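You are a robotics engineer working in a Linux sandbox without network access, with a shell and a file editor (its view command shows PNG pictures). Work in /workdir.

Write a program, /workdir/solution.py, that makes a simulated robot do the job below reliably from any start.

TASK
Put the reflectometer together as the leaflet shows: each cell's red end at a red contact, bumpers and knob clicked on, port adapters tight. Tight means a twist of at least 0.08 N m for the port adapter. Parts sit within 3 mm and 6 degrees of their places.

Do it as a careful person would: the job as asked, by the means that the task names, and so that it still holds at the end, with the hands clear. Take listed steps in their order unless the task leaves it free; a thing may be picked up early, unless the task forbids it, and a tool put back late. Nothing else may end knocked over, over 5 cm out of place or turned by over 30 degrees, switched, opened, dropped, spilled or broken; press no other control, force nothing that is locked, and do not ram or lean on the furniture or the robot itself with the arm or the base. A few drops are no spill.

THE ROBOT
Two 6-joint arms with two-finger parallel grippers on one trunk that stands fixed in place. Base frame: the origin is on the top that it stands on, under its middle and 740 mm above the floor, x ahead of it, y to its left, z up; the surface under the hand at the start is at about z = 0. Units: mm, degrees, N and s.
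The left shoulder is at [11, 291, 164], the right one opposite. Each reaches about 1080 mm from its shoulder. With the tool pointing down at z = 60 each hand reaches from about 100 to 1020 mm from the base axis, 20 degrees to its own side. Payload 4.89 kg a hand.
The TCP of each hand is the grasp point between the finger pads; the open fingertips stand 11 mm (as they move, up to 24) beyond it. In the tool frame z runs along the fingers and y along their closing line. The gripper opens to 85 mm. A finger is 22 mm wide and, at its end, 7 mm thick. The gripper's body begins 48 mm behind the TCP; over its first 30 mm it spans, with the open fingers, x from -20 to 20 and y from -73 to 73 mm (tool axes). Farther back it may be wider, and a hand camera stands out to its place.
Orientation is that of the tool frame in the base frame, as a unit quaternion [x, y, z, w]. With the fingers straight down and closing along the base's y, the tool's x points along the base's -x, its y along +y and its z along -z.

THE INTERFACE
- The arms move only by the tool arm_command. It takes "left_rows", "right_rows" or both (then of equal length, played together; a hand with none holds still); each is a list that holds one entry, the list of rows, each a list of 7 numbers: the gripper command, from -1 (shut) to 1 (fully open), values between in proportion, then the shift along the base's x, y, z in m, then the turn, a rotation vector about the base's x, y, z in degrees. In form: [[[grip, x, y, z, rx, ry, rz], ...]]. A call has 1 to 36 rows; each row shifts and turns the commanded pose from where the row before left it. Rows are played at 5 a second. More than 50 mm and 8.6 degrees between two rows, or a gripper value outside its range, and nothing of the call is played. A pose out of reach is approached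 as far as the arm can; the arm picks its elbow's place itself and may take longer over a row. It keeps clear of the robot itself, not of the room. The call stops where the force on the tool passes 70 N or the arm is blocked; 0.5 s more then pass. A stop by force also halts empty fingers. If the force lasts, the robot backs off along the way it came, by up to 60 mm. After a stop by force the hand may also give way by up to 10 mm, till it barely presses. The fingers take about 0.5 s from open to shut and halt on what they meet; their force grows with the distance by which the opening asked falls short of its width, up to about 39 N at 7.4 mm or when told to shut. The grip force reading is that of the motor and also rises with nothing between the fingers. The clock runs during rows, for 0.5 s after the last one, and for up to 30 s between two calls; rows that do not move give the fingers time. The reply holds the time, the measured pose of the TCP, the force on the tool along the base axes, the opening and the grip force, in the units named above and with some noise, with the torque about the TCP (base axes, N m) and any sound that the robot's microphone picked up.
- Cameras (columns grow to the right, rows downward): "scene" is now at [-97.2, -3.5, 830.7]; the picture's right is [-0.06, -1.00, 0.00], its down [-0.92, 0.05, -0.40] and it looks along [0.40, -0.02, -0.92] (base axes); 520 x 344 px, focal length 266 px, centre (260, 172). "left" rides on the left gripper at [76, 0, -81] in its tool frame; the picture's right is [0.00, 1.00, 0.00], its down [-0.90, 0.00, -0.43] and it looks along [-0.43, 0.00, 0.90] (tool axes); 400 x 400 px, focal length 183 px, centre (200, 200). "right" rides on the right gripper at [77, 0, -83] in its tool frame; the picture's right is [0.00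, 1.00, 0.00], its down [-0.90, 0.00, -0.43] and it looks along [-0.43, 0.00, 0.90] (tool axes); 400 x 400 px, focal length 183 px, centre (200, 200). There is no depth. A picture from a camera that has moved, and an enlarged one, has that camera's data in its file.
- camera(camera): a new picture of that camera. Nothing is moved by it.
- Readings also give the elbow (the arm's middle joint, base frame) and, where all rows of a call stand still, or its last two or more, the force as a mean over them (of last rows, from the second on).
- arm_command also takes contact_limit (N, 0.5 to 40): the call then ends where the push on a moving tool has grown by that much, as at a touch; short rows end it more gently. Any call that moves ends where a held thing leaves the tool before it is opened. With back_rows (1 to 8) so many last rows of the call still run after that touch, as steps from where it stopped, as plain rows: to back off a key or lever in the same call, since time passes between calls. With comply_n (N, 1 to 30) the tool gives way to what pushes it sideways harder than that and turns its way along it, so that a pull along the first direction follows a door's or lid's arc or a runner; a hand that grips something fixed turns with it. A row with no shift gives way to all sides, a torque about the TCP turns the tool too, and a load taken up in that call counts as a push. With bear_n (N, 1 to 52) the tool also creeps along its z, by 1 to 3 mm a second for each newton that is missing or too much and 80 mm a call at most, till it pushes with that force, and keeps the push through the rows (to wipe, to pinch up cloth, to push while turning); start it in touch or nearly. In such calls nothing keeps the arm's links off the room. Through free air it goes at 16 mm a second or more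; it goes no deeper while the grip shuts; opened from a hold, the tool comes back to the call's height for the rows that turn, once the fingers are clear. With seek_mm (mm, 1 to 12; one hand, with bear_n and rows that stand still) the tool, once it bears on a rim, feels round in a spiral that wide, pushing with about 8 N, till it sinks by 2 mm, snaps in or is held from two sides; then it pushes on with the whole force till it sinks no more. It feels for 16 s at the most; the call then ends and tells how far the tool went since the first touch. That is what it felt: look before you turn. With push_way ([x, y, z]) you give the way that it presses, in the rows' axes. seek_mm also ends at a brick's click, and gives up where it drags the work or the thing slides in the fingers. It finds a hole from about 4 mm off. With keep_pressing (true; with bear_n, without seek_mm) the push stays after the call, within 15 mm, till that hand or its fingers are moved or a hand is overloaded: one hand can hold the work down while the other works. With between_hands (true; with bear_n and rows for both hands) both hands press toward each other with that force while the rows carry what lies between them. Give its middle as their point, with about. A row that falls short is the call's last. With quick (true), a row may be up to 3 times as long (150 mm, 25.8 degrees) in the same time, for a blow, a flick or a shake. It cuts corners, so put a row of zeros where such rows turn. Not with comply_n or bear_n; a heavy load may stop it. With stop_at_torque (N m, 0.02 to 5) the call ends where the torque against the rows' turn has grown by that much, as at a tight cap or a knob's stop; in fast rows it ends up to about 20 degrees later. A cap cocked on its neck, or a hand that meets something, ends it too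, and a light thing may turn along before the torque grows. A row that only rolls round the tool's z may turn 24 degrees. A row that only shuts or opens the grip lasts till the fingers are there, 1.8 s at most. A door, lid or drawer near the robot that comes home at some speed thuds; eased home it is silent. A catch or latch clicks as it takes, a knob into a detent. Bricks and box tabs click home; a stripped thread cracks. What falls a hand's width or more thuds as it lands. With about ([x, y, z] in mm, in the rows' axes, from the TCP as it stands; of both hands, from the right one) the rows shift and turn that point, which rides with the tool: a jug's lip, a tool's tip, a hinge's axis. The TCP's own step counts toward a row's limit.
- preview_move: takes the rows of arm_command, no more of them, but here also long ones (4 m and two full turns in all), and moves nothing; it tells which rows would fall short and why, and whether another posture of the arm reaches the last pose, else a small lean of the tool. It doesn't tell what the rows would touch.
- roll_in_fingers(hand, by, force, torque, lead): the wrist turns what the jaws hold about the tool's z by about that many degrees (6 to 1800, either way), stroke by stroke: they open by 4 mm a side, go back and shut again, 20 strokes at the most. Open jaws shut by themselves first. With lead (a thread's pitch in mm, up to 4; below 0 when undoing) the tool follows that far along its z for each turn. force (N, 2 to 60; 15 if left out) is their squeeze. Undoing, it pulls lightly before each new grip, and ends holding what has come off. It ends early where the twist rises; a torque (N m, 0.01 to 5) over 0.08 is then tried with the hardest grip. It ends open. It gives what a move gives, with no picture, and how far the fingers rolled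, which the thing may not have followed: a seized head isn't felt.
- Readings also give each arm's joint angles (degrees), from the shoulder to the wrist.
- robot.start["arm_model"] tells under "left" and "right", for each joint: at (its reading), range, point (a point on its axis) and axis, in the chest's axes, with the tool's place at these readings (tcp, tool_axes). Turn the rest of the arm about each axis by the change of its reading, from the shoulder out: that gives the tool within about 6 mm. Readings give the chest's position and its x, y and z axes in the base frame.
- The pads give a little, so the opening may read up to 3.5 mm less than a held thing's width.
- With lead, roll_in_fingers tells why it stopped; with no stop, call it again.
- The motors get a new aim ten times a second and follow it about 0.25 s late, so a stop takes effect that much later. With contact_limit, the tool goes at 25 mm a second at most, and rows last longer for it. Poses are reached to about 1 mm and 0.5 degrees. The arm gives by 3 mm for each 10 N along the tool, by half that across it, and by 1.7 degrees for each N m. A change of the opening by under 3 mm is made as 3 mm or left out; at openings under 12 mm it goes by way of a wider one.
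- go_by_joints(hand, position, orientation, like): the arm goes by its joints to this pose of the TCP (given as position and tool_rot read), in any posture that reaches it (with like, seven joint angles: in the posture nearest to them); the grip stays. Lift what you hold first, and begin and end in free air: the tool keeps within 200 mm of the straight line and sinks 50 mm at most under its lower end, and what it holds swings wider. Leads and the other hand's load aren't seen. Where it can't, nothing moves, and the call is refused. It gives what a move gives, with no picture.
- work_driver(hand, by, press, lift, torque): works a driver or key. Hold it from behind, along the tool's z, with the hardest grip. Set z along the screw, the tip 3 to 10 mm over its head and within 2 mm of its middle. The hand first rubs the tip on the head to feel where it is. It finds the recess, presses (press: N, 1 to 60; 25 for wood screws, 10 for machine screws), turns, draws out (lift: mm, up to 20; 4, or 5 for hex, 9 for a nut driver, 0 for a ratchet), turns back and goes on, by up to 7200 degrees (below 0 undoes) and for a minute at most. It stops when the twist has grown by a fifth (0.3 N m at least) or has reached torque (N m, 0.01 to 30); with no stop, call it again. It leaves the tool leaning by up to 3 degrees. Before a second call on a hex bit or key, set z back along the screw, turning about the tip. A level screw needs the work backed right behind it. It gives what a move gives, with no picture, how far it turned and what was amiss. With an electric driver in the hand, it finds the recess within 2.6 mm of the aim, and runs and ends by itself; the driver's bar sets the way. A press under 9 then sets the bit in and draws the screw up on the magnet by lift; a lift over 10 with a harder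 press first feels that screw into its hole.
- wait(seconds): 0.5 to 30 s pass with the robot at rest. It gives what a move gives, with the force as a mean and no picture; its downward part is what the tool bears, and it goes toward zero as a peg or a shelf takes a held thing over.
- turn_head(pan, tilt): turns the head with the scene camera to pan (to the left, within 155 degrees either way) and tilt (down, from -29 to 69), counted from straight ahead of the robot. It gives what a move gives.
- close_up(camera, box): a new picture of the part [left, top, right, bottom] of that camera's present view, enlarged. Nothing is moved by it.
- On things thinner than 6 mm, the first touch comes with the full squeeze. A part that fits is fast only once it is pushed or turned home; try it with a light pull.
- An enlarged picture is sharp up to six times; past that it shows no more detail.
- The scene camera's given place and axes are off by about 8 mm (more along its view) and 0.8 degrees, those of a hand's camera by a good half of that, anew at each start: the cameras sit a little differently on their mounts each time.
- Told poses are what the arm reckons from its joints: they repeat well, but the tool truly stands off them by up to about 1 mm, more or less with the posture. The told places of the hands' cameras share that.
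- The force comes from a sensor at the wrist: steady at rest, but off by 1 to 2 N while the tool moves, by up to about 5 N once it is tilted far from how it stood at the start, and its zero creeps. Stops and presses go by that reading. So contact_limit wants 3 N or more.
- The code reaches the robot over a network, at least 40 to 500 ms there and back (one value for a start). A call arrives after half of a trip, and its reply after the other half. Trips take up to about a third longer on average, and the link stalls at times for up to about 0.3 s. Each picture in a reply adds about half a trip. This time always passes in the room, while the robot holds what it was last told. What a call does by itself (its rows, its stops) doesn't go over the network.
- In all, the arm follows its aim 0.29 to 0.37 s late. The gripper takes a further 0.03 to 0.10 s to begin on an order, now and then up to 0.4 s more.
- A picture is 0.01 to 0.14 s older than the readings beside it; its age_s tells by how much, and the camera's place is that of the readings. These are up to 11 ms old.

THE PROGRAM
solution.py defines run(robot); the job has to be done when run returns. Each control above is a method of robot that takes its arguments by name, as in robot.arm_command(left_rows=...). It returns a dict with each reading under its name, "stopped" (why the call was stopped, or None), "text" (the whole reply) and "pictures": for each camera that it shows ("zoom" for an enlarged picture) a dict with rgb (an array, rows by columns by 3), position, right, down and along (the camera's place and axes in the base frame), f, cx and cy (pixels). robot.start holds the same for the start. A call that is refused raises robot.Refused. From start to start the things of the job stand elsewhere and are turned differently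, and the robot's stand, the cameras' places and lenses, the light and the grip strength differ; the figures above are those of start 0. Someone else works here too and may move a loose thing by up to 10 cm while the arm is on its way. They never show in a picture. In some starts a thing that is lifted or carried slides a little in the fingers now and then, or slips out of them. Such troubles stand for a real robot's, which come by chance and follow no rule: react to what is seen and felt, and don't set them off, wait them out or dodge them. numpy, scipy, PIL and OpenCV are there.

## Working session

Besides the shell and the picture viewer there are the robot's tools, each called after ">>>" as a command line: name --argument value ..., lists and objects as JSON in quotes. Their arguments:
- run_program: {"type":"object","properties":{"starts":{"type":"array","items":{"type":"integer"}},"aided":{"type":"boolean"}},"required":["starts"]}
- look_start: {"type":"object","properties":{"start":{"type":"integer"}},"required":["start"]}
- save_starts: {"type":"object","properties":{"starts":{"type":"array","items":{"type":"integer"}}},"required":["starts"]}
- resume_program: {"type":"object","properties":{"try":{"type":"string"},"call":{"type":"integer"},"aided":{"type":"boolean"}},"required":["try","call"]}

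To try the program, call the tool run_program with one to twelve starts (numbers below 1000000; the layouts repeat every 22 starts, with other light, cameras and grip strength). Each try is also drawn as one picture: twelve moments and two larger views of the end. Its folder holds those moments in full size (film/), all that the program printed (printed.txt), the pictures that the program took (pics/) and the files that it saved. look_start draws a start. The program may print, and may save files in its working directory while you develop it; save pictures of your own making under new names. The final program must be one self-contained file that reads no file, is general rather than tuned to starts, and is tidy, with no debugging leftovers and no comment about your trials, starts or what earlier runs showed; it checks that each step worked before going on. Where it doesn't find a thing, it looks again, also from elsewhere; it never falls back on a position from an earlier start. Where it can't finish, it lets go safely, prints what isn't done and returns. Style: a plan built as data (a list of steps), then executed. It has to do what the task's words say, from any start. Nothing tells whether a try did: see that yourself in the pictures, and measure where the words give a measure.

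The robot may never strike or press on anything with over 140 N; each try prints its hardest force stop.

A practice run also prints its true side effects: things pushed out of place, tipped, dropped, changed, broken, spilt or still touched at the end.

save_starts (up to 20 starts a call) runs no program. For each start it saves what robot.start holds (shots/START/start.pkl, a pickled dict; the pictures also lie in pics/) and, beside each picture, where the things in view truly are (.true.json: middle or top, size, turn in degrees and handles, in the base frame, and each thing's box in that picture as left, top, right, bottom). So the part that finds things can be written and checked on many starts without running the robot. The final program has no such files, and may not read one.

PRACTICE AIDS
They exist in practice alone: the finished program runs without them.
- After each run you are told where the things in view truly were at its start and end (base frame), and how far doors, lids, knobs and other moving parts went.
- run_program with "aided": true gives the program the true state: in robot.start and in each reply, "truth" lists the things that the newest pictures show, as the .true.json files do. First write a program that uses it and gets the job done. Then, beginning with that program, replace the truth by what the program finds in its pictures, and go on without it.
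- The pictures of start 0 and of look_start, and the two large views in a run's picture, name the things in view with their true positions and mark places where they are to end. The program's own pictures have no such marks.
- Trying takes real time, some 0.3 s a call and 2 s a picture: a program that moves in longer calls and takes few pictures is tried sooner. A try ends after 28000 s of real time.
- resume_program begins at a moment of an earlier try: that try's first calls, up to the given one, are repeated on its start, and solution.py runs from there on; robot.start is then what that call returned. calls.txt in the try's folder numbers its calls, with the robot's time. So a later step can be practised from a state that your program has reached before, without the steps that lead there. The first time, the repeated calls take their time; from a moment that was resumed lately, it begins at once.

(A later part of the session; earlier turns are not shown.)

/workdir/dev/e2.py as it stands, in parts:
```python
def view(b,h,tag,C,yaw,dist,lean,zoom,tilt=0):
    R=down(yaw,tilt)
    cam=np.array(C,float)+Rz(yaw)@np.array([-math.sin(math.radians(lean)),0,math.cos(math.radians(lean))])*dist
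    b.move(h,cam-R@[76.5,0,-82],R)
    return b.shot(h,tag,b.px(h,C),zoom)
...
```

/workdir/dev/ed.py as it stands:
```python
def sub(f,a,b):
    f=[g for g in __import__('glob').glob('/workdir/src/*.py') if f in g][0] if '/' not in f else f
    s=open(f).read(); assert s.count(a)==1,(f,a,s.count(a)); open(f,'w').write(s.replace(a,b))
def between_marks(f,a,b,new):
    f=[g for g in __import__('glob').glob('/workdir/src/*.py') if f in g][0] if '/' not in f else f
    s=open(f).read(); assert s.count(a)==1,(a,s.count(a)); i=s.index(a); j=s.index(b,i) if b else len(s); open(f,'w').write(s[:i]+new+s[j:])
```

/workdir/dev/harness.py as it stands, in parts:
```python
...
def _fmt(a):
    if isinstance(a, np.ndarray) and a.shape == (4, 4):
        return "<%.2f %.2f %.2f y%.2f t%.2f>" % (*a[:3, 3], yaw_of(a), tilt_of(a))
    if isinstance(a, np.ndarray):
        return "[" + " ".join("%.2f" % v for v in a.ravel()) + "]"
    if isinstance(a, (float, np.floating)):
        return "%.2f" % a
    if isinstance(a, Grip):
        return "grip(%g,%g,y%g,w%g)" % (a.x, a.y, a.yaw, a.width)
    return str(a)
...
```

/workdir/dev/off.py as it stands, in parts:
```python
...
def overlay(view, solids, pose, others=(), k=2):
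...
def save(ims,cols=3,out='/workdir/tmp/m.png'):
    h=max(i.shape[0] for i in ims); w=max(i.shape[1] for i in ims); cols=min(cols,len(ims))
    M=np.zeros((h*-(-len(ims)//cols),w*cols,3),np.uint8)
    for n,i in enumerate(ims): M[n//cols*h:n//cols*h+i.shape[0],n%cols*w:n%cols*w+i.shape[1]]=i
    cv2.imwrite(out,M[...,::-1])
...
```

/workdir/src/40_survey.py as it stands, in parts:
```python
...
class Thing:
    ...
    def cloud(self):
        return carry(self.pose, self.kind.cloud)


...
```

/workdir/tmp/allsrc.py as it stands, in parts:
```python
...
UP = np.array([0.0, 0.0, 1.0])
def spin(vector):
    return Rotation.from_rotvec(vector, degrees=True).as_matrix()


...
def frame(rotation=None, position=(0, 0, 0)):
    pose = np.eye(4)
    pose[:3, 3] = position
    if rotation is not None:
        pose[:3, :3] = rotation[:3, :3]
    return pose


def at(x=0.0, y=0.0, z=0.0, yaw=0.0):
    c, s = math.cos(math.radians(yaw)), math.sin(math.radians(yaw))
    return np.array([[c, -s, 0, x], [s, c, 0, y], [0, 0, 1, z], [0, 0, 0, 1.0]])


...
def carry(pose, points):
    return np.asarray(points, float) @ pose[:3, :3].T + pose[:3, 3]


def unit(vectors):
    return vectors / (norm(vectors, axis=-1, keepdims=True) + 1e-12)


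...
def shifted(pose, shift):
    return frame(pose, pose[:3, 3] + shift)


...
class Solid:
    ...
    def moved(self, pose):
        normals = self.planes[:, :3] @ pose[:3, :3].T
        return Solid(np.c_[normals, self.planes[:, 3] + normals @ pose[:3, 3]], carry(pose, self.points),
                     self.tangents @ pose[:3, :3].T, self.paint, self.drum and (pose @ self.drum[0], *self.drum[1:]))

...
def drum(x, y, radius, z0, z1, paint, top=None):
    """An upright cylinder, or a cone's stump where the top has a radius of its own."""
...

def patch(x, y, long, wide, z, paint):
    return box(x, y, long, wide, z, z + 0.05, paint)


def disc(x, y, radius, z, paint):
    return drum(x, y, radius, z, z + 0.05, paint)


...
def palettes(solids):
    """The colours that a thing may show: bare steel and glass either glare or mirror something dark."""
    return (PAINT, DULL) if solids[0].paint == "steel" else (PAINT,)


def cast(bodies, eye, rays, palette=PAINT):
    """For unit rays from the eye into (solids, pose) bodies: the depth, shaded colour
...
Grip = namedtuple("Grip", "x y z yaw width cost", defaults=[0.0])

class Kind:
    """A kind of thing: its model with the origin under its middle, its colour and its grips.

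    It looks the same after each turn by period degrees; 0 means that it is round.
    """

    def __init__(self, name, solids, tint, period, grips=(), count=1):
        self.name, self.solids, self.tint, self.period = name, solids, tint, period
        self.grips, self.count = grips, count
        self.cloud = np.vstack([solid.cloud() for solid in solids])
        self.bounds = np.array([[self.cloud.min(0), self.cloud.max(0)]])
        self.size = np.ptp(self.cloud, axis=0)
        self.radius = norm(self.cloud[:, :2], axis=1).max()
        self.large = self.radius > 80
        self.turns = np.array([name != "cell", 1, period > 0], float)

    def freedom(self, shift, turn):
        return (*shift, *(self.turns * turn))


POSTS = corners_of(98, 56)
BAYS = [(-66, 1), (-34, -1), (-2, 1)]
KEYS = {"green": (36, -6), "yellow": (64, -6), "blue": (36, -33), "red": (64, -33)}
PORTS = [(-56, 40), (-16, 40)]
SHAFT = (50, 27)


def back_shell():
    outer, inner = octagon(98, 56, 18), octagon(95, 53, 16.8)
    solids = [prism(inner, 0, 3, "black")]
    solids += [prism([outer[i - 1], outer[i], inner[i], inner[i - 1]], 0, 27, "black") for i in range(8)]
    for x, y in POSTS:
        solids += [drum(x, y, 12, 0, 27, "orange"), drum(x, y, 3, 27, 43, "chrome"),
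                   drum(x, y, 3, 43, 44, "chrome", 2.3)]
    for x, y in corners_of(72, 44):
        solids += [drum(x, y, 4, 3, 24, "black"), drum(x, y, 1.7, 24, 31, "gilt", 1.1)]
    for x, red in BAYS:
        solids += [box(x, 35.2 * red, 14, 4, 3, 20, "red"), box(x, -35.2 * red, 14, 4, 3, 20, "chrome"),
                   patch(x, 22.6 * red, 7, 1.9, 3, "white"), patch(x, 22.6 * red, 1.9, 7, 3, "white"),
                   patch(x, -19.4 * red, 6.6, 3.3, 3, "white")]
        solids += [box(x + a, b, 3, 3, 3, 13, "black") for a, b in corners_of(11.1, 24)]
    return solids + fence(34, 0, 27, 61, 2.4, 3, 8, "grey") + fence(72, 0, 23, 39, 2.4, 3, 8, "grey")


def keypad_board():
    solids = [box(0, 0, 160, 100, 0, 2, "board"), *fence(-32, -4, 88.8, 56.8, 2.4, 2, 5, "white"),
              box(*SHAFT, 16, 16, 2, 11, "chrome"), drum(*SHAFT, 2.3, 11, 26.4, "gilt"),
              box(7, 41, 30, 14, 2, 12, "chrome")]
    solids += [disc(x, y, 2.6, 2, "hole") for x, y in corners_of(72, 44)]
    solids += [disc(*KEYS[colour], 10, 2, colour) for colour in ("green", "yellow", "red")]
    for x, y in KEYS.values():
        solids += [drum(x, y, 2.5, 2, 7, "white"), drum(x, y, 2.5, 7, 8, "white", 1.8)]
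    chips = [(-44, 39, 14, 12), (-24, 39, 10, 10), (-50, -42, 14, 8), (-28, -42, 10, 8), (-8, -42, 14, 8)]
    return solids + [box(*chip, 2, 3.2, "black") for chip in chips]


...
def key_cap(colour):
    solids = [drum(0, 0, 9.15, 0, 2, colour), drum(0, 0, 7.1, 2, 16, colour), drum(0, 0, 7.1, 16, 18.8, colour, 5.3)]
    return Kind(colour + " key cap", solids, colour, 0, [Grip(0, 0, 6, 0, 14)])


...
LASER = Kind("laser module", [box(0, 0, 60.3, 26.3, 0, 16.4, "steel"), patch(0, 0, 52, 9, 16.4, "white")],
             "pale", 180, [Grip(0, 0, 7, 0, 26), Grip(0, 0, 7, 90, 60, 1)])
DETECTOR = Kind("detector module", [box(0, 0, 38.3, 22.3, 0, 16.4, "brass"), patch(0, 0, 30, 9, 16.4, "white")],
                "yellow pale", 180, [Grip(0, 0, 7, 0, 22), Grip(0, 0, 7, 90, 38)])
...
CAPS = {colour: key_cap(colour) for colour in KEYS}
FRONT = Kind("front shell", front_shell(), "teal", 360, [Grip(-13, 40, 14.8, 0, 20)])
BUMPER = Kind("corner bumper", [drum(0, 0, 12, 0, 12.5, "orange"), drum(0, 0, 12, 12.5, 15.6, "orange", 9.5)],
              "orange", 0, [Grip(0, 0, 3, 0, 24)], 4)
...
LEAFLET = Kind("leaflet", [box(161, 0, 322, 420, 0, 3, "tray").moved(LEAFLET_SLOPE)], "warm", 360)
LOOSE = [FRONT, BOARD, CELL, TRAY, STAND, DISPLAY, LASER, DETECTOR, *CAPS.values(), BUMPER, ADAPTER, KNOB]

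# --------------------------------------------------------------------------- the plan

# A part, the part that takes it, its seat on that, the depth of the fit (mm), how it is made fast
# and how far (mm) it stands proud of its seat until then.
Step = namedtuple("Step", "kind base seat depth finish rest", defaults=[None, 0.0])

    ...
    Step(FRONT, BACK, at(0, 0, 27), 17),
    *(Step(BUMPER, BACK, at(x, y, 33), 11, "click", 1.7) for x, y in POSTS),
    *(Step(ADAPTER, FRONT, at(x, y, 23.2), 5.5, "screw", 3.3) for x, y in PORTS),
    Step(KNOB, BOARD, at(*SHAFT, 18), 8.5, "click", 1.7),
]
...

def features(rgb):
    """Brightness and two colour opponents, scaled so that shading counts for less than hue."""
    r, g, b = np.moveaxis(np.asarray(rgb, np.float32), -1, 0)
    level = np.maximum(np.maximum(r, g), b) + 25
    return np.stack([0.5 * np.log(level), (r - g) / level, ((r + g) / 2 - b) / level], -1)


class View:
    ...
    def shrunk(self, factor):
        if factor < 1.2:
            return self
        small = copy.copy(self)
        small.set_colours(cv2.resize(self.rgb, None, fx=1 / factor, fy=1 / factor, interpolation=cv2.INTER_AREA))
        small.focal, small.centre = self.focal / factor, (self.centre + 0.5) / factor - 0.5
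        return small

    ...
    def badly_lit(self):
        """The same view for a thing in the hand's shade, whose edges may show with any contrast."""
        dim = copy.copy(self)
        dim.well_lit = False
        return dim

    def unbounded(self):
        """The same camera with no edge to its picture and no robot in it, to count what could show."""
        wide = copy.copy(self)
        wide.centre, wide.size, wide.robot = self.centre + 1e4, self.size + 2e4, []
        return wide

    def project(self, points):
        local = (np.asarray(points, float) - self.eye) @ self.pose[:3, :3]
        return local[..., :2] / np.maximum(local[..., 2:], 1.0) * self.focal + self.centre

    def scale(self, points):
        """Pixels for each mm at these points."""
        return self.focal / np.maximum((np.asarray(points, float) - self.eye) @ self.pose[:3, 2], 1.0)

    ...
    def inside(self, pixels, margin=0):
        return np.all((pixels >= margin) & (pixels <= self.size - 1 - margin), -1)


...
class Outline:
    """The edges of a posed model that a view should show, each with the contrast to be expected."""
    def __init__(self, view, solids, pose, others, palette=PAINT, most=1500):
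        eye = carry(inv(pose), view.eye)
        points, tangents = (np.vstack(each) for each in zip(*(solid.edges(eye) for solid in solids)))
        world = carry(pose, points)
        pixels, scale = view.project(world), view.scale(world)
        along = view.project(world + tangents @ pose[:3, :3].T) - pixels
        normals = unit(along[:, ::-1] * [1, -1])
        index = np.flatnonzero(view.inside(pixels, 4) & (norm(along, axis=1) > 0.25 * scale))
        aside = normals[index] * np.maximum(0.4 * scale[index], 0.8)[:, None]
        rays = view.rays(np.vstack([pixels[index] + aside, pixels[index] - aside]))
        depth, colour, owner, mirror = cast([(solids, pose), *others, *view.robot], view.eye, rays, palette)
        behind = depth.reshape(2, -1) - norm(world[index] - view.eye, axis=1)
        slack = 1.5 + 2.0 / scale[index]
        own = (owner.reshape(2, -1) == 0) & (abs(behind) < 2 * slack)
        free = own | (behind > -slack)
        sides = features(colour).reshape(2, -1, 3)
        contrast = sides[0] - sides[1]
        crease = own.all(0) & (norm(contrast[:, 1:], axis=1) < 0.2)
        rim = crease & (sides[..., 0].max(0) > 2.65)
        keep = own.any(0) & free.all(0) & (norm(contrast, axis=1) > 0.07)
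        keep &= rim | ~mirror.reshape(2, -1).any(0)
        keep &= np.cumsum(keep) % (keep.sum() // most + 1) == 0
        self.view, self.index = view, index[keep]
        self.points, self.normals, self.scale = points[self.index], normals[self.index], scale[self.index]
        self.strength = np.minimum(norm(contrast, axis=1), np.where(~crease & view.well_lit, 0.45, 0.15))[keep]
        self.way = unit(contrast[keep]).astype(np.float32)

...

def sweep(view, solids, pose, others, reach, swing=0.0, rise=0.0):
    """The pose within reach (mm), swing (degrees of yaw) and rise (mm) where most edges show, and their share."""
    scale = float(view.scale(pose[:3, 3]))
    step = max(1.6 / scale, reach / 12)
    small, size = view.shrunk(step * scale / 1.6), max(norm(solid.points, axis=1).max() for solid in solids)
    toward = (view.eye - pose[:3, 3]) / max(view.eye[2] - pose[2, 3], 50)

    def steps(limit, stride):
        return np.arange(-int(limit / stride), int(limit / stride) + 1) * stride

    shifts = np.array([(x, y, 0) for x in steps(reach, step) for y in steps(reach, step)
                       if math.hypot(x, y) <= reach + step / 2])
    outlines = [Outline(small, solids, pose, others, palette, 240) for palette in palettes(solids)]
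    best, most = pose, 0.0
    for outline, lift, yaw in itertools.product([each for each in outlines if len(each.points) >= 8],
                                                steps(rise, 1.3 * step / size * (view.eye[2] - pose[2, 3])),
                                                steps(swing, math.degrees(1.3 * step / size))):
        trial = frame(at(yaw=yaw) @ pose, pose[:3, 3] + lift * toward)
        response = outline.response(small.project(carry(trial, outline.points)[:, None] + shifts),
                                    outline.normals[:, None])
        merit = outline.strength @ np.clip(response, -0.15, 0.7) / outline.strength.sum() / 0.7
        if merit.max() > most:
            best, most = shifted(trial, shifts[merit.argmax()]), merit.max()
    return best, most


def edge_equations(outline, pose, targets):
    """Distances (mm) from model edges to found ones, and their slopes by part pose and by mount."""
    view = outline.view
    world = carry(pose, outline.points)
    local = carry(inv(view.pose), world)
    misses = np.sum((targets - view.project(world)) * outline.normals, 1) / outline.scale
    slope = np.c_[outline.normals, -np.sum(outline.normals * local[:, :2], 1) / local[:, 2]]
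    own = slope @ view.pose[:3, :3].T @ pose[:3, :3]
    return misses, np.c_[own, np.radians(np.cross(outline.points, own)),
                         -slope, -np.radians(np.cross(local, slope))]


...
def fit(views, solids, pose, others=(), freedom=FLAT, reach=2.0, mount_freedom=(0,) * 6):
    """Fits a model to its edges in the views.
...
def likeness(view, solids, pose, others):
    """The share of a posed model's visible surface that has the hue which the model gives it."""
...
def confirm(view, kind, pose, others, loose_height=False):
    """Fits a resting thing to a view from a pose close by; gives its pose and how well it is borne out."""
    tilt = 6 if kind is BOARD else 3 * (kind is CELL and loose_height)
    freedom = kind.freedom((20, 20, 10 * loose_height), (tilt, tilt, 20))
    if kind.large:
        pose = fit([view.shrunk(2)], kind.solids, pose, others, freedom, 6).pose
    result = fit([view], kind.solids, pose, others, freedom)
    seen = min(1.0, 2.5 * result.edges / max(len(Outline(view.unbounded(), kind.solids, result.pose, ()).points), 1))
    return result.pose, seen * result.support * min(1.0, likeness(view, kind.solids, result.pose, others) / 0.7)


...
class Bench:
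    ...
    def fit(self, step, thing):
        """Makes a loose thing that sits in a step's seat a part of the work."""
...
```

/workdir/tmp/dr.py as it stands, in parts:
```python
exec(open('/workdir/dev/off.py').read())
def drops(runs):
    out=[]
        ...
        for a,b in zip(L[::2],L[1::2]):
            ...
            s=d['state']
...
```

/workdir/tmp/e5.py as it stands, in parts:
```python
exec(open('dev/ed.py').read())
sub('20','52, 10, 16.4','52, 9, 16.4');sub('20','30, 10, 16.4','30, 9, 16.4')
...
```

View /workdir/tmp/m.png

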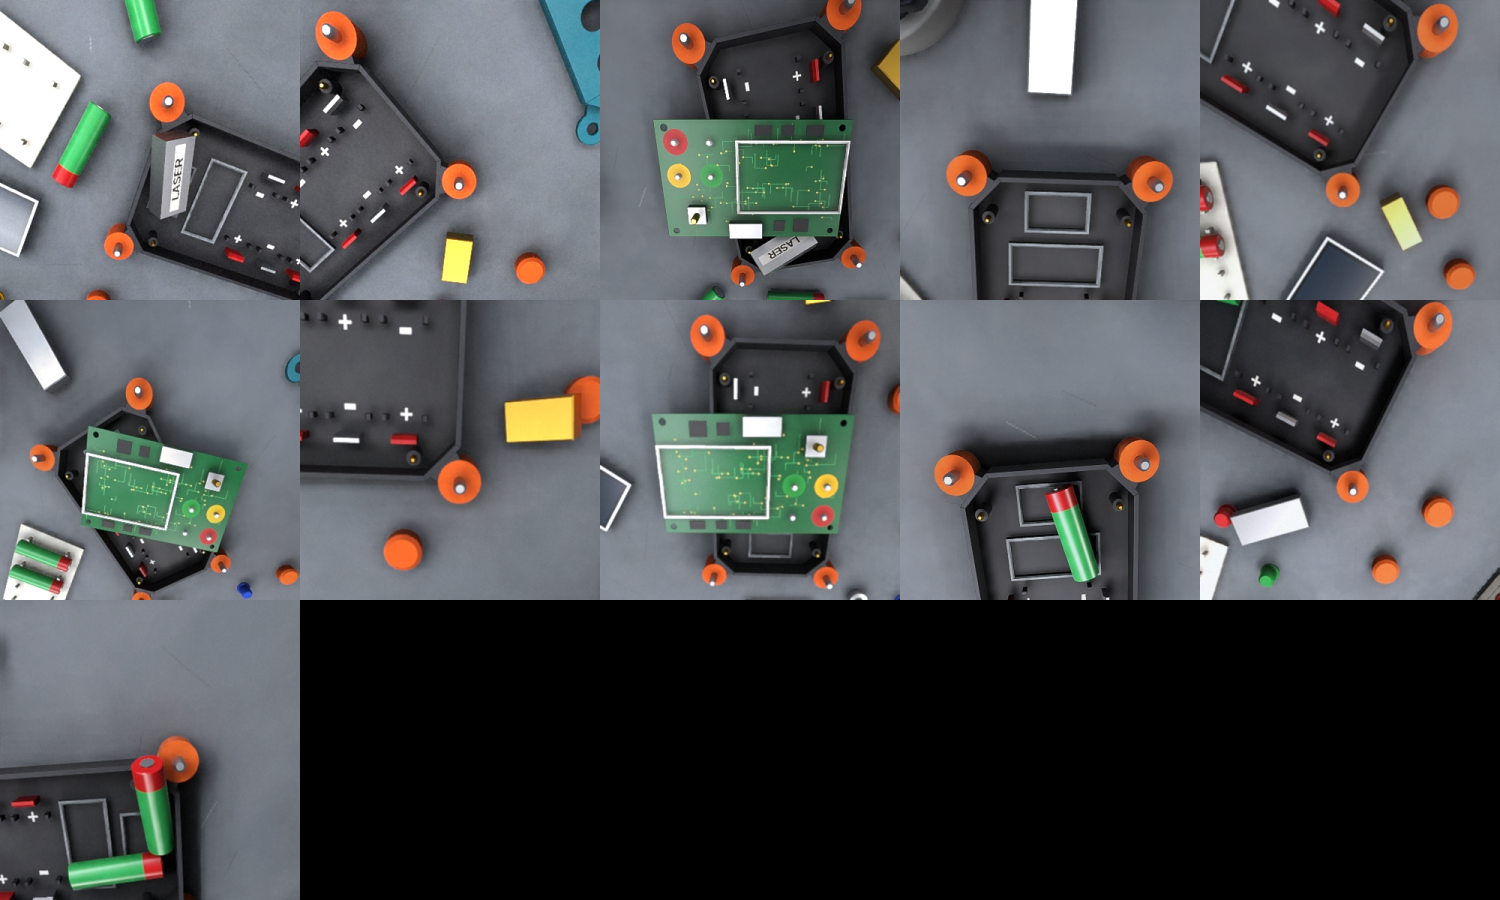

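```bash
cd /workdir && cp -r src tmp/src_018 && python3 - <<'E'
exec(open('dev/ed.py').read())
between_marks('20','class Kind:','POSTS = ','''class Kind:
    """A kind of thing: its model with the origin under its middle, its colour and its grips.

    It looks the same after each turn by period degrees; 0 means that it is round.
    A part that lies on another face is a kind of its own, which a quarter turn takes toward upright.
    """

    def __init__(self, name, solids, tint, period, grips=(), count=1):
        self.name, self.solids, self.tint, self.period = name, solids, tint, period
        self.grips, self.count = grips, count
        self.cloud = np.vstack([solid.cloud() for solid in solids])
        self.bounds = np.array([[self.cloud.min(0), self.cloud.max(0)]])
        self.size = np.ptp(self.cloud, axis=0)
        self.radius = norm(self.cloud[:, :2], axis=1).max()
        self.large = self.radius > 80
        self.turns = np.array([name != "cell", 1, period > 0], float)
        self.part, self.lies, self.righted, self.twin = self, [self], None, None

    def freedom(self, shift, turn):
        return (*shift, *(self.turns * turn))

    def tilted(self, turn):
        """The pose that turns the thing about its middle."""
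        return frame(spin(turn), UP * self.size[2] / 2) @ at(z=-self.size[2] / 2)

    def tipped(self, axis, width):
        """Adds the way the part lies after a quarter turn about x or y, along which it has that width."""
        turn = at(z=(self.size[1 - axis] - self.size[2]) / 2) @ self.tilted(90 * np.eye(3)[axis])
        kind = Kind(self.name, [solid.moved(turn) for solid in self.solids], self.tint,
                    self.part.period if self.righted else 360, [Grip(0, 0, 0, 90 - 90 * axis, width)])
        kind.part, kind.righted, kind.turns = self.part, (self, turn), np.round(abs(turn[:3, :3]) @ self.turns)
        if self.righted:
            kind.twin, self.part.twin = self.part, kind
        self.part.lies.append(kind)
        return kind


''')
sub('20','''    solids = [drum(0, 0, 9.15, 0, 2, colour), drum(0, 0, 7.1, 2, 16, colour), drum(0, 0, 7.1, 16, 18.8, colour, 5.3)]
    return Kind(colour + " key cap", solids, colour, 0, [Grip(0, 0, 6, 0, 14)])
''','''    solids = [drum(0, 0, 8.7, 0, 2, colour, 9.2), *blunt(7.15, 2, 16.3, 18.8, 5.3, colour)]
    return Kind(colour + " key cap", solids, colour, 0, [Grip(0, 0, 6, 0, 14)])
''')
sub('10','''def patch(''','''def blunt(radius, z0, shoulder, z1, top, paint, x=0, y=0):
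    """An upright cylinder with a chamfer from its shoulder to its top."""
    return [drum(x, y, radius, z0, shoulder, paint), drum(x, y, radius, shoulder, z1, paint, top)]


def patch(''')
sub('20','''        solids += [drum(x, y, 12, 0, 27, "orange"), drum(x, y, 3, 27, 43, "chrome"),
                   drum(x, y, 3, 43, 44, "chrome", 2.3)]''','''        solids += [drum(x, y, 12, 0, 27, "orange"), *blunt(3, 27, 43, 44, 2.1, "chrome", x, y)]''')
sub('20','''[drum(x, y, 2.5, 2, 7, "white"), drum(x, y, 2.5, 7, 8, "white", 1.8)]''','''blunt(2.5, 2, 7, 8, 1.8, "white", x, y)''')
between_marks('20','BUMPER = ','TRAY = ','''BUMPER = Kind("corner bumper", [*blunt(11.8, 0, 12.5, 15.7, 9.4, "orange"), disc(0, 0, 3.8, -0.05, "hole")],
              "orange", 0, [Grip(0, 0, 3, 0, 24)], 4)
ADAPTER = Kind("port adapter", [drum(0, 0, 9.5, 0, 12.2, "steel"), *blunt(5, 12.2, 18.4, 19.2, 4.4, "chrome"),
                                disc(0, 0, 1.7, 19.2, "finger")], "pale", 0, [Grip(0, 0, 3, 0, 19.5)], 2)
KNOB = Kind("jog knob", [*blunt(11.8, 0, 12.5, 14.3, 10.4, "knob"), disc(0, 0, 3.2, -0.05, "hole")],
            "pale", 0, [Grip(0, 0, 3, 0, 23.6)])
''')
sub('20','''BUMPER, ADAPTER, KNOB]
''','''BUMPER, ADAPTER, KNOB]

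for _part in (LASER, DETECTOR, BUMPER, KNOB):
    _part.tipped(0, _part.grips[-1].width).tipped(0, _part.grips[-1].width)
for _part in (LASER, DETECTOR, ADAPTER, *CAPS.values()):
    _part.tipped(1, _part.grips[0].width)
''')
sub('20','''11, "click", 1.7)''','''11, "click", 1.2)''')
sub('20','''at(x, y, 23.2), 5.5, "screw", 3.3)''','''at(x, y, 23), 5.5, "screw", 3.3)''')
sub('20','''at(*SHAFT, 18), 8.5, "click", 1.7)''','''at(*SHAFT, 17), 9.5, "click", 1.2)''')
sub('30','''keep &= rim | ~mirror.reshape(2, -1).any(0)''','''keep &= rim | ~(mirror.reshape(2, -1).any(0) & view.well_lit)''')
s=open('src/40_survey.py').read()
s+='''

def find_fallen(views, part, point, things):
    """A part that may lie anyhow and on anything round a point, from a view from above and one from aside."""
    top, others, trials = views[0], [thing.body for thing in things], []
    tilts = [np.array([x, y, 0]) * (10 if part.large else 25) for x in (0, 1, -1) for y in (0, 1, -1)]
    spots = np.array([(*point[:2], 0) + 60 * np.array([i + j / 2, 0.866 * j, 0])
                      for i in range(-2, 3) for j in range(-2, 3) if abs(i + j) < 3])
    rays = unit(spots - top.eye)
    spots = top.eye + rays * np.minimum(cast(others, top.eye, rays)[0], norm(spots - top.eye, axis=1))[:, None]
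    coarse, fine = ([view.shrunk(float(view.scale(spots[9])) / scale).badly_lit() for view in views] for scale in (1, 2))
    for kind in part.lies:
        seeds = [sweep(top, kind.solids, at(*spot), (), 36, kind.period / 2) for spot in spots]
        seeds = [(pose, share * likeness(top, kind.solids, pose, ())) for pose, share in seeds]
        for seed, _ in likeliest(seeds)[:4]:
            leaning = [sweep(top, kind.solids, seed @ kind.tilted(tilt), (), 8, kind.period and 8, 12 * kind.large)
                       for tilt in tilts if np.array_equal(tilt, tilt * kind.turns)]
            starts = [shifted(pose, (top.eye - pose[:3, 3]) * (z - pose[2, 3]) / (top.eye - pose[:3, 3])[2])
                      for pose, _ in likeliest(leaning)[:2] for z in range(0, 50, 12)]
            freedom = kind.freedom((8, 8, 8), (10, 10, 10))
            rough = [fit(coarse, kind.solids, start, (), freedom, 5) for start in starts]
            pose, support, edges, _ = fit(fine, kind.solids, likeliest(rough)[0].pose, (), freedom)
            trials.append((Thing(kind, pose), support * min(1.0, likeness(top, kind.solids, pose, others) / 0.7), support, edges))
    return likeliest(trials)
'''
open('src/40_survey.py','w').write(s)
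sub('30','''def features(rgb):''','''def likeliest(options):
    """Sorts (something, merit, ...) options, the best first."""
    return sorted(options, key=lambda option: -option[1])


def features(rgb):''')
E
cat > tmp/t11.py <<'E'
exec(open('/workdir/tmp/dr.py').read())
ims=[]
for tag,kind,pt,views,things in drops(sys.argv[1:]):
    t0=time.time(); R=find_fallen(views,kind,pt,things)
    print(tag,kind.name,'%.0fs'%(time.time()-t0))
    seen=[]
    for th,m,s,e in R:
        k=kind.lies.index(th.kind)
        if any(k==a and norm(b-th.pose[:3,3])<3 for a,b in seen) or len(seen)>3: continue
        seen.append((k,th.pose[:3,3])); print('   lie',k,_fmt(th.pose),'%.2f %.2f'%(m,s),e)
    th=R[0][0]
    for v in views:
        im=overlay(v.badly_lit(),th.kind.solids,th.pose,(),2); c=(v.project(th.pose[:3,3])*2).astype(int); r=int(2*(th.kind.radius+20)*v.scale(th.pose[:3,3]))
        ims.append(cv2.resize(cv2.getRectSubPix(im,(2*r,2*r),(float(c[0]),float(c[1]))),(240,240),interpolation=cv2.INTER_AREA))
save(ims,6)
E
python3 tmp/t11.py 021
```

```text
start24 laser module 31s
   lie 2 <374.75 -150.14 2.06 y4.20 t14.77> 0.65 0.65 72
   lie 2 <269.53 -162.02 -2.47 y-4.28 t5.74> 0.61 0.61 72
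   lie 1 <269.92 -155.89 7.25 y-6.13 t4.28> 0.56 0.56 79
   lie 1 <252.90 -28.52 3.32 y13.32 t8.75> 0.53 0.53 109
start24 detector module 14s
   lie 2 <356.63 92.97 -0.17 y-36.72 t1.39> 0.76 0.76 146
   lie 0 <356.62 92.97 -0.10 y-36.75 t1.37> 0.54 0.54 206
   lie 1 <358.98 94.35 3.64 y-32.77 t24.18> 0.46 0.46 107
   lie 1 <360.57 93.44 0.94 y-33.11 t26.58> 0.42 0.42 108
start24 keypad board 63s
   lie 0 <236.94 6.83 26.62 y179.69 t0.54> 0.88 0.88 1899
   lie 0 <243.46 1.15 12.04 y178.10 t5.05> 0.21 0.21 1891
   lie 0 <229.39 -4.80 29.17 y168.59 t2.05> 0.20 0.20 1920
   lie 0 <326.08 13.60 36.07 y0.30 t15.15> 0.13 0.17 1237
start26 laser module 26s
   lie 2 <40.34 92.97 -1.36 y-2.86 t5.18> 0.76 0.76 95
   lie 1 <37.90 91.11 -7.14 y-4.45 t6.97> 0.58 0.58 106
   lie 0 <39.48 96.08 3.38 y-3.99 t10.19> 0.58 0.58 125
   lie 1 <164.30 52.49 34.28 y-8.45 t36.43> 0.55 0.55 85
start26 detector module 14s
   lie 1 <372.80 30.02 -5.05 y-30.74 t26.78> 0.59 0.59 101
   lie 2 <369.19 29.67 -0.09 y-32.02 t25.22> 0.47 0.47 116
   lie 1 <272.83 46.17 10.44 y-178.63 t23.08> 0.38 0.38 152
   lie 1 <218.46 -19.66 36.96 y20.41 t36.72> 0.38 0.38 16
start26 keypad board 63s
   lie 0 <206.12 124.48 26.54 y47.86 t0.16> 0.90 0.90 1923
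   lie 0 <170.56 71.57 22.33 y-132.31 t7.98> 0.21 0.25 1889
   lie 0 <213.74 121.82 26.54 y53.26 t6.70> 0.21 0.21 1937
   lie 0 <207.99 169.00 24.45 y-29.01 t8.82> 0.08 0.14 1944
start29 detector module 13s
   lie 3 <341.73 177.38 -13.42 y6.79 t29.99> 0.37 0.37 152
   lie 3 <367.69 122.83 -3.41 y-28.47 t0.93> 0.33 0.33 105
   lie 3 <424.62 84.60 -2.30 y-12.18 t24.20> 0.31 0.31 103
   lie 3 <420.49 86.49 6.78 y2.40 t39.50> 0.28 0.30 132
start29 keypad board 69s
   lie 0 <288.62 25.39 27.26 y-0.44 t0.24> 0.84 0.84 1882
   lie 0 <308.74 24.07 24.31 y-1.19 t9.61> 0.19 0.19 1897
   lie 0 <289.43 6.31 13.66 y10.77 t10.99> 0.18 0.19 1921
   lie 0 <301.34 52.18 24.85 y-27.97 t8.94> 0.11 0.14 1879
start31 cell 5s
   lie 0 <205.47 -71.77 4.37 y11.10 t9.92> 0.30 0.30 235
   lie 0 <225.38 -68.92 8.83 y2.83 t2.77> 0.17 0.19 152
   lie 0 <123.21 -160.12 26.57 y27.35 t7.11> 0.07 0.25 185
   lie 0 <118.43 -45.05 21.05 y-1.59 t24.10> 0.05 0.18 241
start31 laser module 29s
   lie 0 <301.31 -198.55 1.69 y45.97 t3.18> 0.77 0.77 162
   lie 0 <245.61 -258.86 -0.79 y6.29 t22.03> 0.51 0.51 35
   lie 1 <291.59 -144.00 2.65 y3.60 t4.60> 0.48 0.48 98
   lie 3 <336.99 -74.98 3.95 y4.34 t5.17> 0.45 0.45 65
start31 cell 5s
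   lie 0 <201.89 -76.49 8.66 y9.33 t0.68> 0.62 0.62 250
   lie 0 <153.67 -102.65 2.48 y59.19 t16.36> 0.19 0.25 238
   lie 0 <218.93 -81.10 21.16 y11.90 t3.40> 0.13 0.20 220
   lie 0 <139.56 -86.50 8.98 y9.33 t0.59> 0.11 0.33 212
```

View /workdir/tmp/m.png

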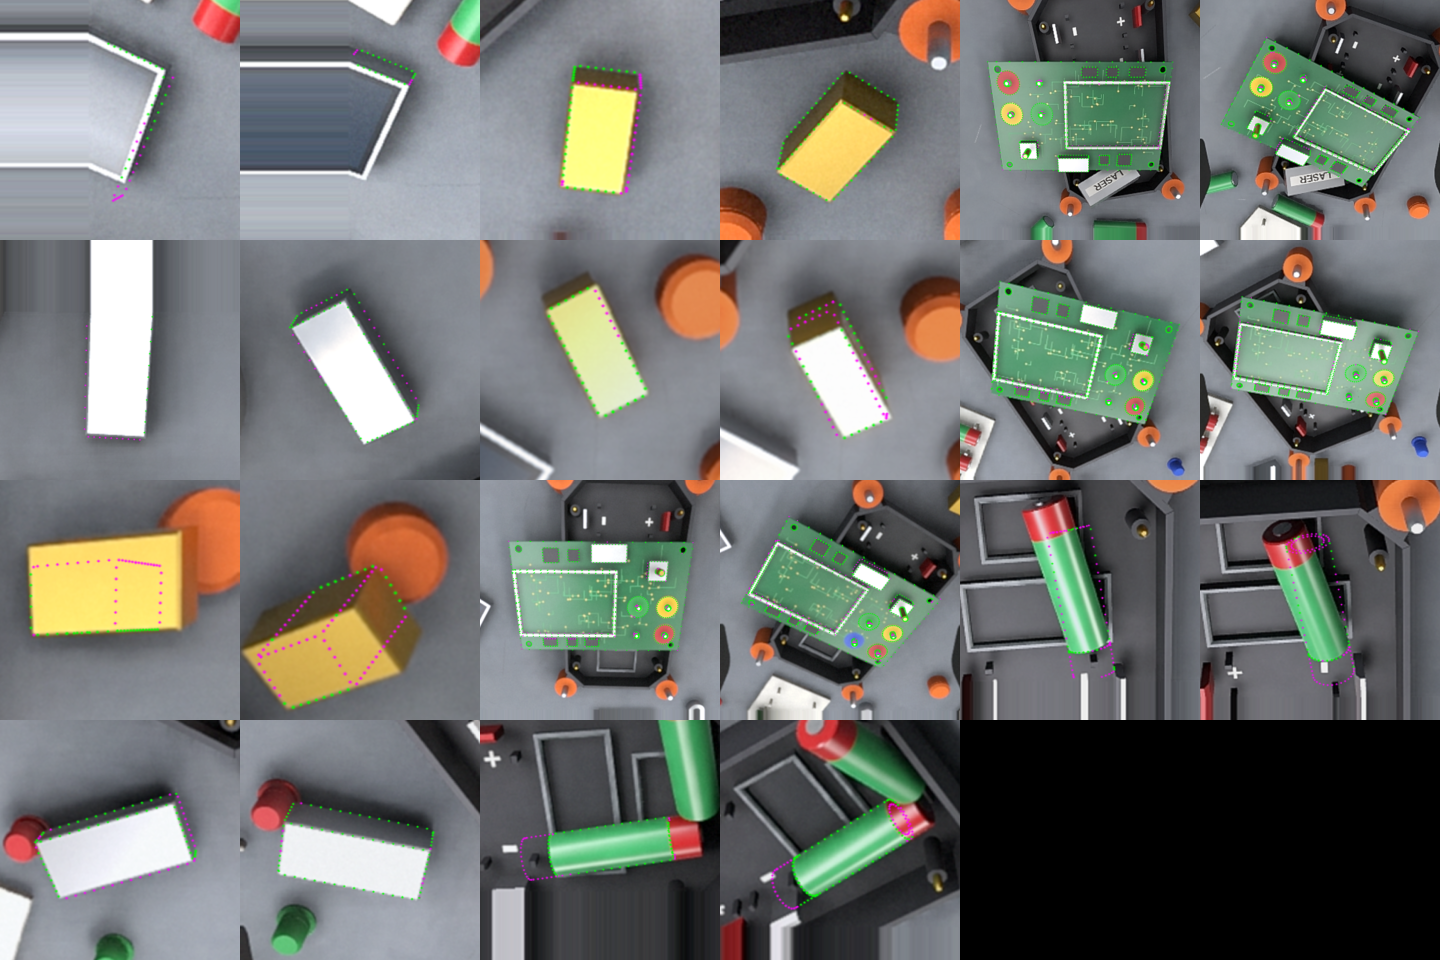

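```bash
cd /workdir && python3 - <<'E'
exec(open('dev/ed.py').read())
between_marks('30','def sweep(','def edge_equations','''def steps_within(limit, stride):
    return np.arange(-int(limit / stride), int(limit / stride) + 1) * stride


def scan(view, solids, poses, shifts, others):
    """Of similar poses, each tried with all the shifts, the one where most edges show, and their share."""
    best = poses[len(poses) // 2], 0.0
    outlines = [Outline(view, solids, best[0], others, palette, 240) for palette in palettes(solids)]
    for outline, pose in itertools.product([each for each in outlines if len(each.points) >= 8], poses):
        pixels = view.project(carry(pose, outline.points)[:, None] + shifts)
        response = np.clip(outline.response(pixels, outline.normals[:, None]), -0.15, 0.7)
        share = outline.strength @ response / outline.strength.sum() / 0.7
        if share.max() > best[1]:
            best = shifted(pose, shifts[share.argmax()]), share.max()
    return best


def sweep(view, solids, pose, others, reach, swing=0.0, rise=0.0):
    """The pose within reach (mm), swing (degrees of yaw) and rise (mm) where most edges show, and their share."""
    scale = float(view.scale(pose[:3, 3]))
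    step = max(1.6 / scale, reach / 12)
    small, size = view.shrunk(step * scale / 1.6), max(norm(solid.points, axis=1).max() for solid in solids)
    toward = (view.eye - pose[:3, 3]) / max(view.eye[2] - pose[2, 3], 50)
    shifts = np.array([(x, y, 0) for x, y in itertools.product(steps_within(reach, step), repeat=2)
                       if math.hypot(x, y) <= reach + step / 2])
    lifts = steps_within(rise, 1.3 * step / size * max(view.eye[2] - pose[2, 3], 50))
    sectors = np.array_split(steps_within(swing, math.degrees(1.3 * step / size)), int(swing / 26) + 1)
    return likeliest(scan(small, solids, [frame(at(yaw=yaw) @ pose, pose[:3, 3] + lift * toward)
                                          for yaw in yaws for lift in lifts], shifts, others)
                     for yaws in sectors if len(yaws))[0]


''')
sub('40','''    seen = min(1.0, 2.5 * result.edges / max(len(Outline(view.unbounded(), kind.solids, result.pose, ()).points), 1))
''','''    seen = min(1.0, 2.5 * result.edges / max(len(Outline(view.unbounded(), kind.solids, result.pose, ()).points), 1))
''')
sub('40','''            trials.append((Thing(kind, pose), support * min(1.0, likeness(top, kind.solids, pose, others) / 0.7), support, edges))''',
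'''            trials.append((Thing(kind, pose), support * plausibility(kind, pose), support, edges))''')
sub('40','''share * likeness(top, kind.solids, pose, ())) for''','''share * plausibility(kind, pose)) for''')
sub('40','''    for kind in part.lies:
''','''
    def plausibility(kind, pose):
        shown = np.mean([view.inside(view.project(carry(pose, kind.cloud))) for view in views])
        return min(1.0, shown / 0.9) ** 2 * min(1.0, likeness(top, kind.solids, pose, ()) / 0.7) * (pose[2, 3] > -4)

    for kind in part.lies:
''')
E
python3 tmp/t11.py 021
```

```text
start24 laser module 29s
   lie 1 <269.92 -155.89 7.25 y-6.13 t4.28> 0.56 0.56 79
   lie 3 <253.05 -63.29 7.97 y-63.02 t1.69> 0.55 0.55 75
   lie 3 <258.70 -142.14 22.36 y-93.58 t4.47> 0.53 0.53 83
   lie 1 <216.20 -48.05 31.05 y-79.04 t2.56> 0.48 0.48 103
start24 detector module 13s
   lie 2 <356.61 92.97 -0.13 y-36.74 t1.36> 0.76 0.76 146
   lie 0 <356.63 92.96 -0.12 y-36.74 t1.36> 0.54 0.54 206
   lie 1 <355.72 89.63 -1.03 y141.09 t12.12> 0.50 0.50 152
   lie 2 <358.95 95.76 -0.68 y-29.10 t19.76> 0.45 0.45 152
start24 keypad board 52s
   lie 0 <236.93 6.83 26.64 y179.70 t0.55> 0.88 0.88 1899
   lie 0 <235.99 -10.02 9.05 y-168.18 t3.73> 0.19 0.19 1929
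   lie 0 <177.91 -14.22 20.95 y61.82 t13.61> 0.13 0.16 1865
   lie 0 <326.17 13.59 35.93 y0.25 t15.23> 0.10 0.17 1236
start26 laser module 29s
   lie 1 <124.87 89.23 -0.42 y88.03 t1.31> 0.83 0.83 88
   lie 2 <40.33 92.98 -1.34 y-2.86 t5.21> 0.71 0.76 95
   lie 2 <128.11 89.27 8.34 y87.93 t6.12> 0.67 0.67 99
   lie 0 <128.10 89.41 8.51 y88.05 t5.89> 0.53 0.53 161
start26 detector module 15s
   lie 2 <369.19 29.67 -0.09 y-32.02 t25.22> 0.47 0.47 116
   lie 0 <361.55 39.92 29.30 y-33.31 t26.74> 0.29 0.35 173
   lie 3 <380.89 67.83 14.39 y-60.67 t17.05> 0.28 0.28 104
   lie 3 <372.13 76.00 36.33 y28.69 t19.15> 0.25 0.25 105
start26 keypad board 47s
   lie 0 <206.12 124.48 26.54 y47.86 t0.16> 0.90 0.90 1922
   lie 0 <229.77 109.93 16.22 y75.71 t14.13> 0.17 0.18 1935
   lie 0 <163.71 81.62 18.90 y-146.39 t13.51> 0.12 0.15 1931
   lie 0 <217.22 178.06 24.34 y-50.03 t4.18> 0.11 0.17 1917
start29 detector module 13s
   lie 2 <333.90 172.38 10.02 y98.31 t28.40> 0.55 0.55 168
   lie 3 <360.15 123.47 3.72 y114.39 t0.84> 0.37 0.37 138
   lie 0 <334.13 172.02 9.30 y96.02 t22.09> 0.34 0.34 221
   lie 3 <424.62 84.60 -2.30 y-12.18 t24.20> 0.31 0.31 103
start29 keypad board 57s
   lie 0 <288.62 25.39 27.26 y-0.44 t0.24> 0.84 0.84 1882
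   lie 0 <308.74 24.07 24.31 y-1.19 t9.61> 0.19 0.19 1897
   lie 0 <296.12 -4.90 8.91 y25.55 t10.24> 0.15 0.16 1917
   lie 0 <359.67 -44.70 30.53 y102.36 t6.36> 0.08 0.15 1555
start31 cell 6s
   lie 0 <189.95 -78.71 8.09 y-161.65 t0.89> 0.77 0.77 268
   lie 0 <187.94 -75.75 8.07 y-154.60 t2.37> 0.45 0.45 268
   lie 0 <162.67 -155.48 34.07 y146.21 t24.42> 0.11 0.24 231
   lie 0 <195.82 -60.33 45.62 y23.59 t27.27> 0.05 0.26 133
start31 laser module 32s
   lie 2 <352.29 -94.14 10.75 y93.94 t0.95> 0.48 0.48 60
   lie 2 <349.75 -60.17 10.57 y-85.89 t0.37> 0.43 0.43 58
   lie 1 <343.70 -99.67 33.53 y-85.94 t1.32> 0.38 0.38 73
   lie 2 <268.28 -124.46 44.70 y11.53 t34.44> 0.36 0.36 139
start31 cell 5s
   lie 0 <164.52 -128.77 21.79 y-79.92 t24.04> 0.79 0.79 273
   lie 0 <189.02 -78.66 8.90 y-170.96 t0.78> 0.73 0.73 240
   lie 0 <158.79 -100.58 -2.08 y72.71 t25.19> 0.28 0.28 208
   lie 0 <152.95 -71.85 -2.80 y-33.65 t26.14> 0.08 0.24 276
```

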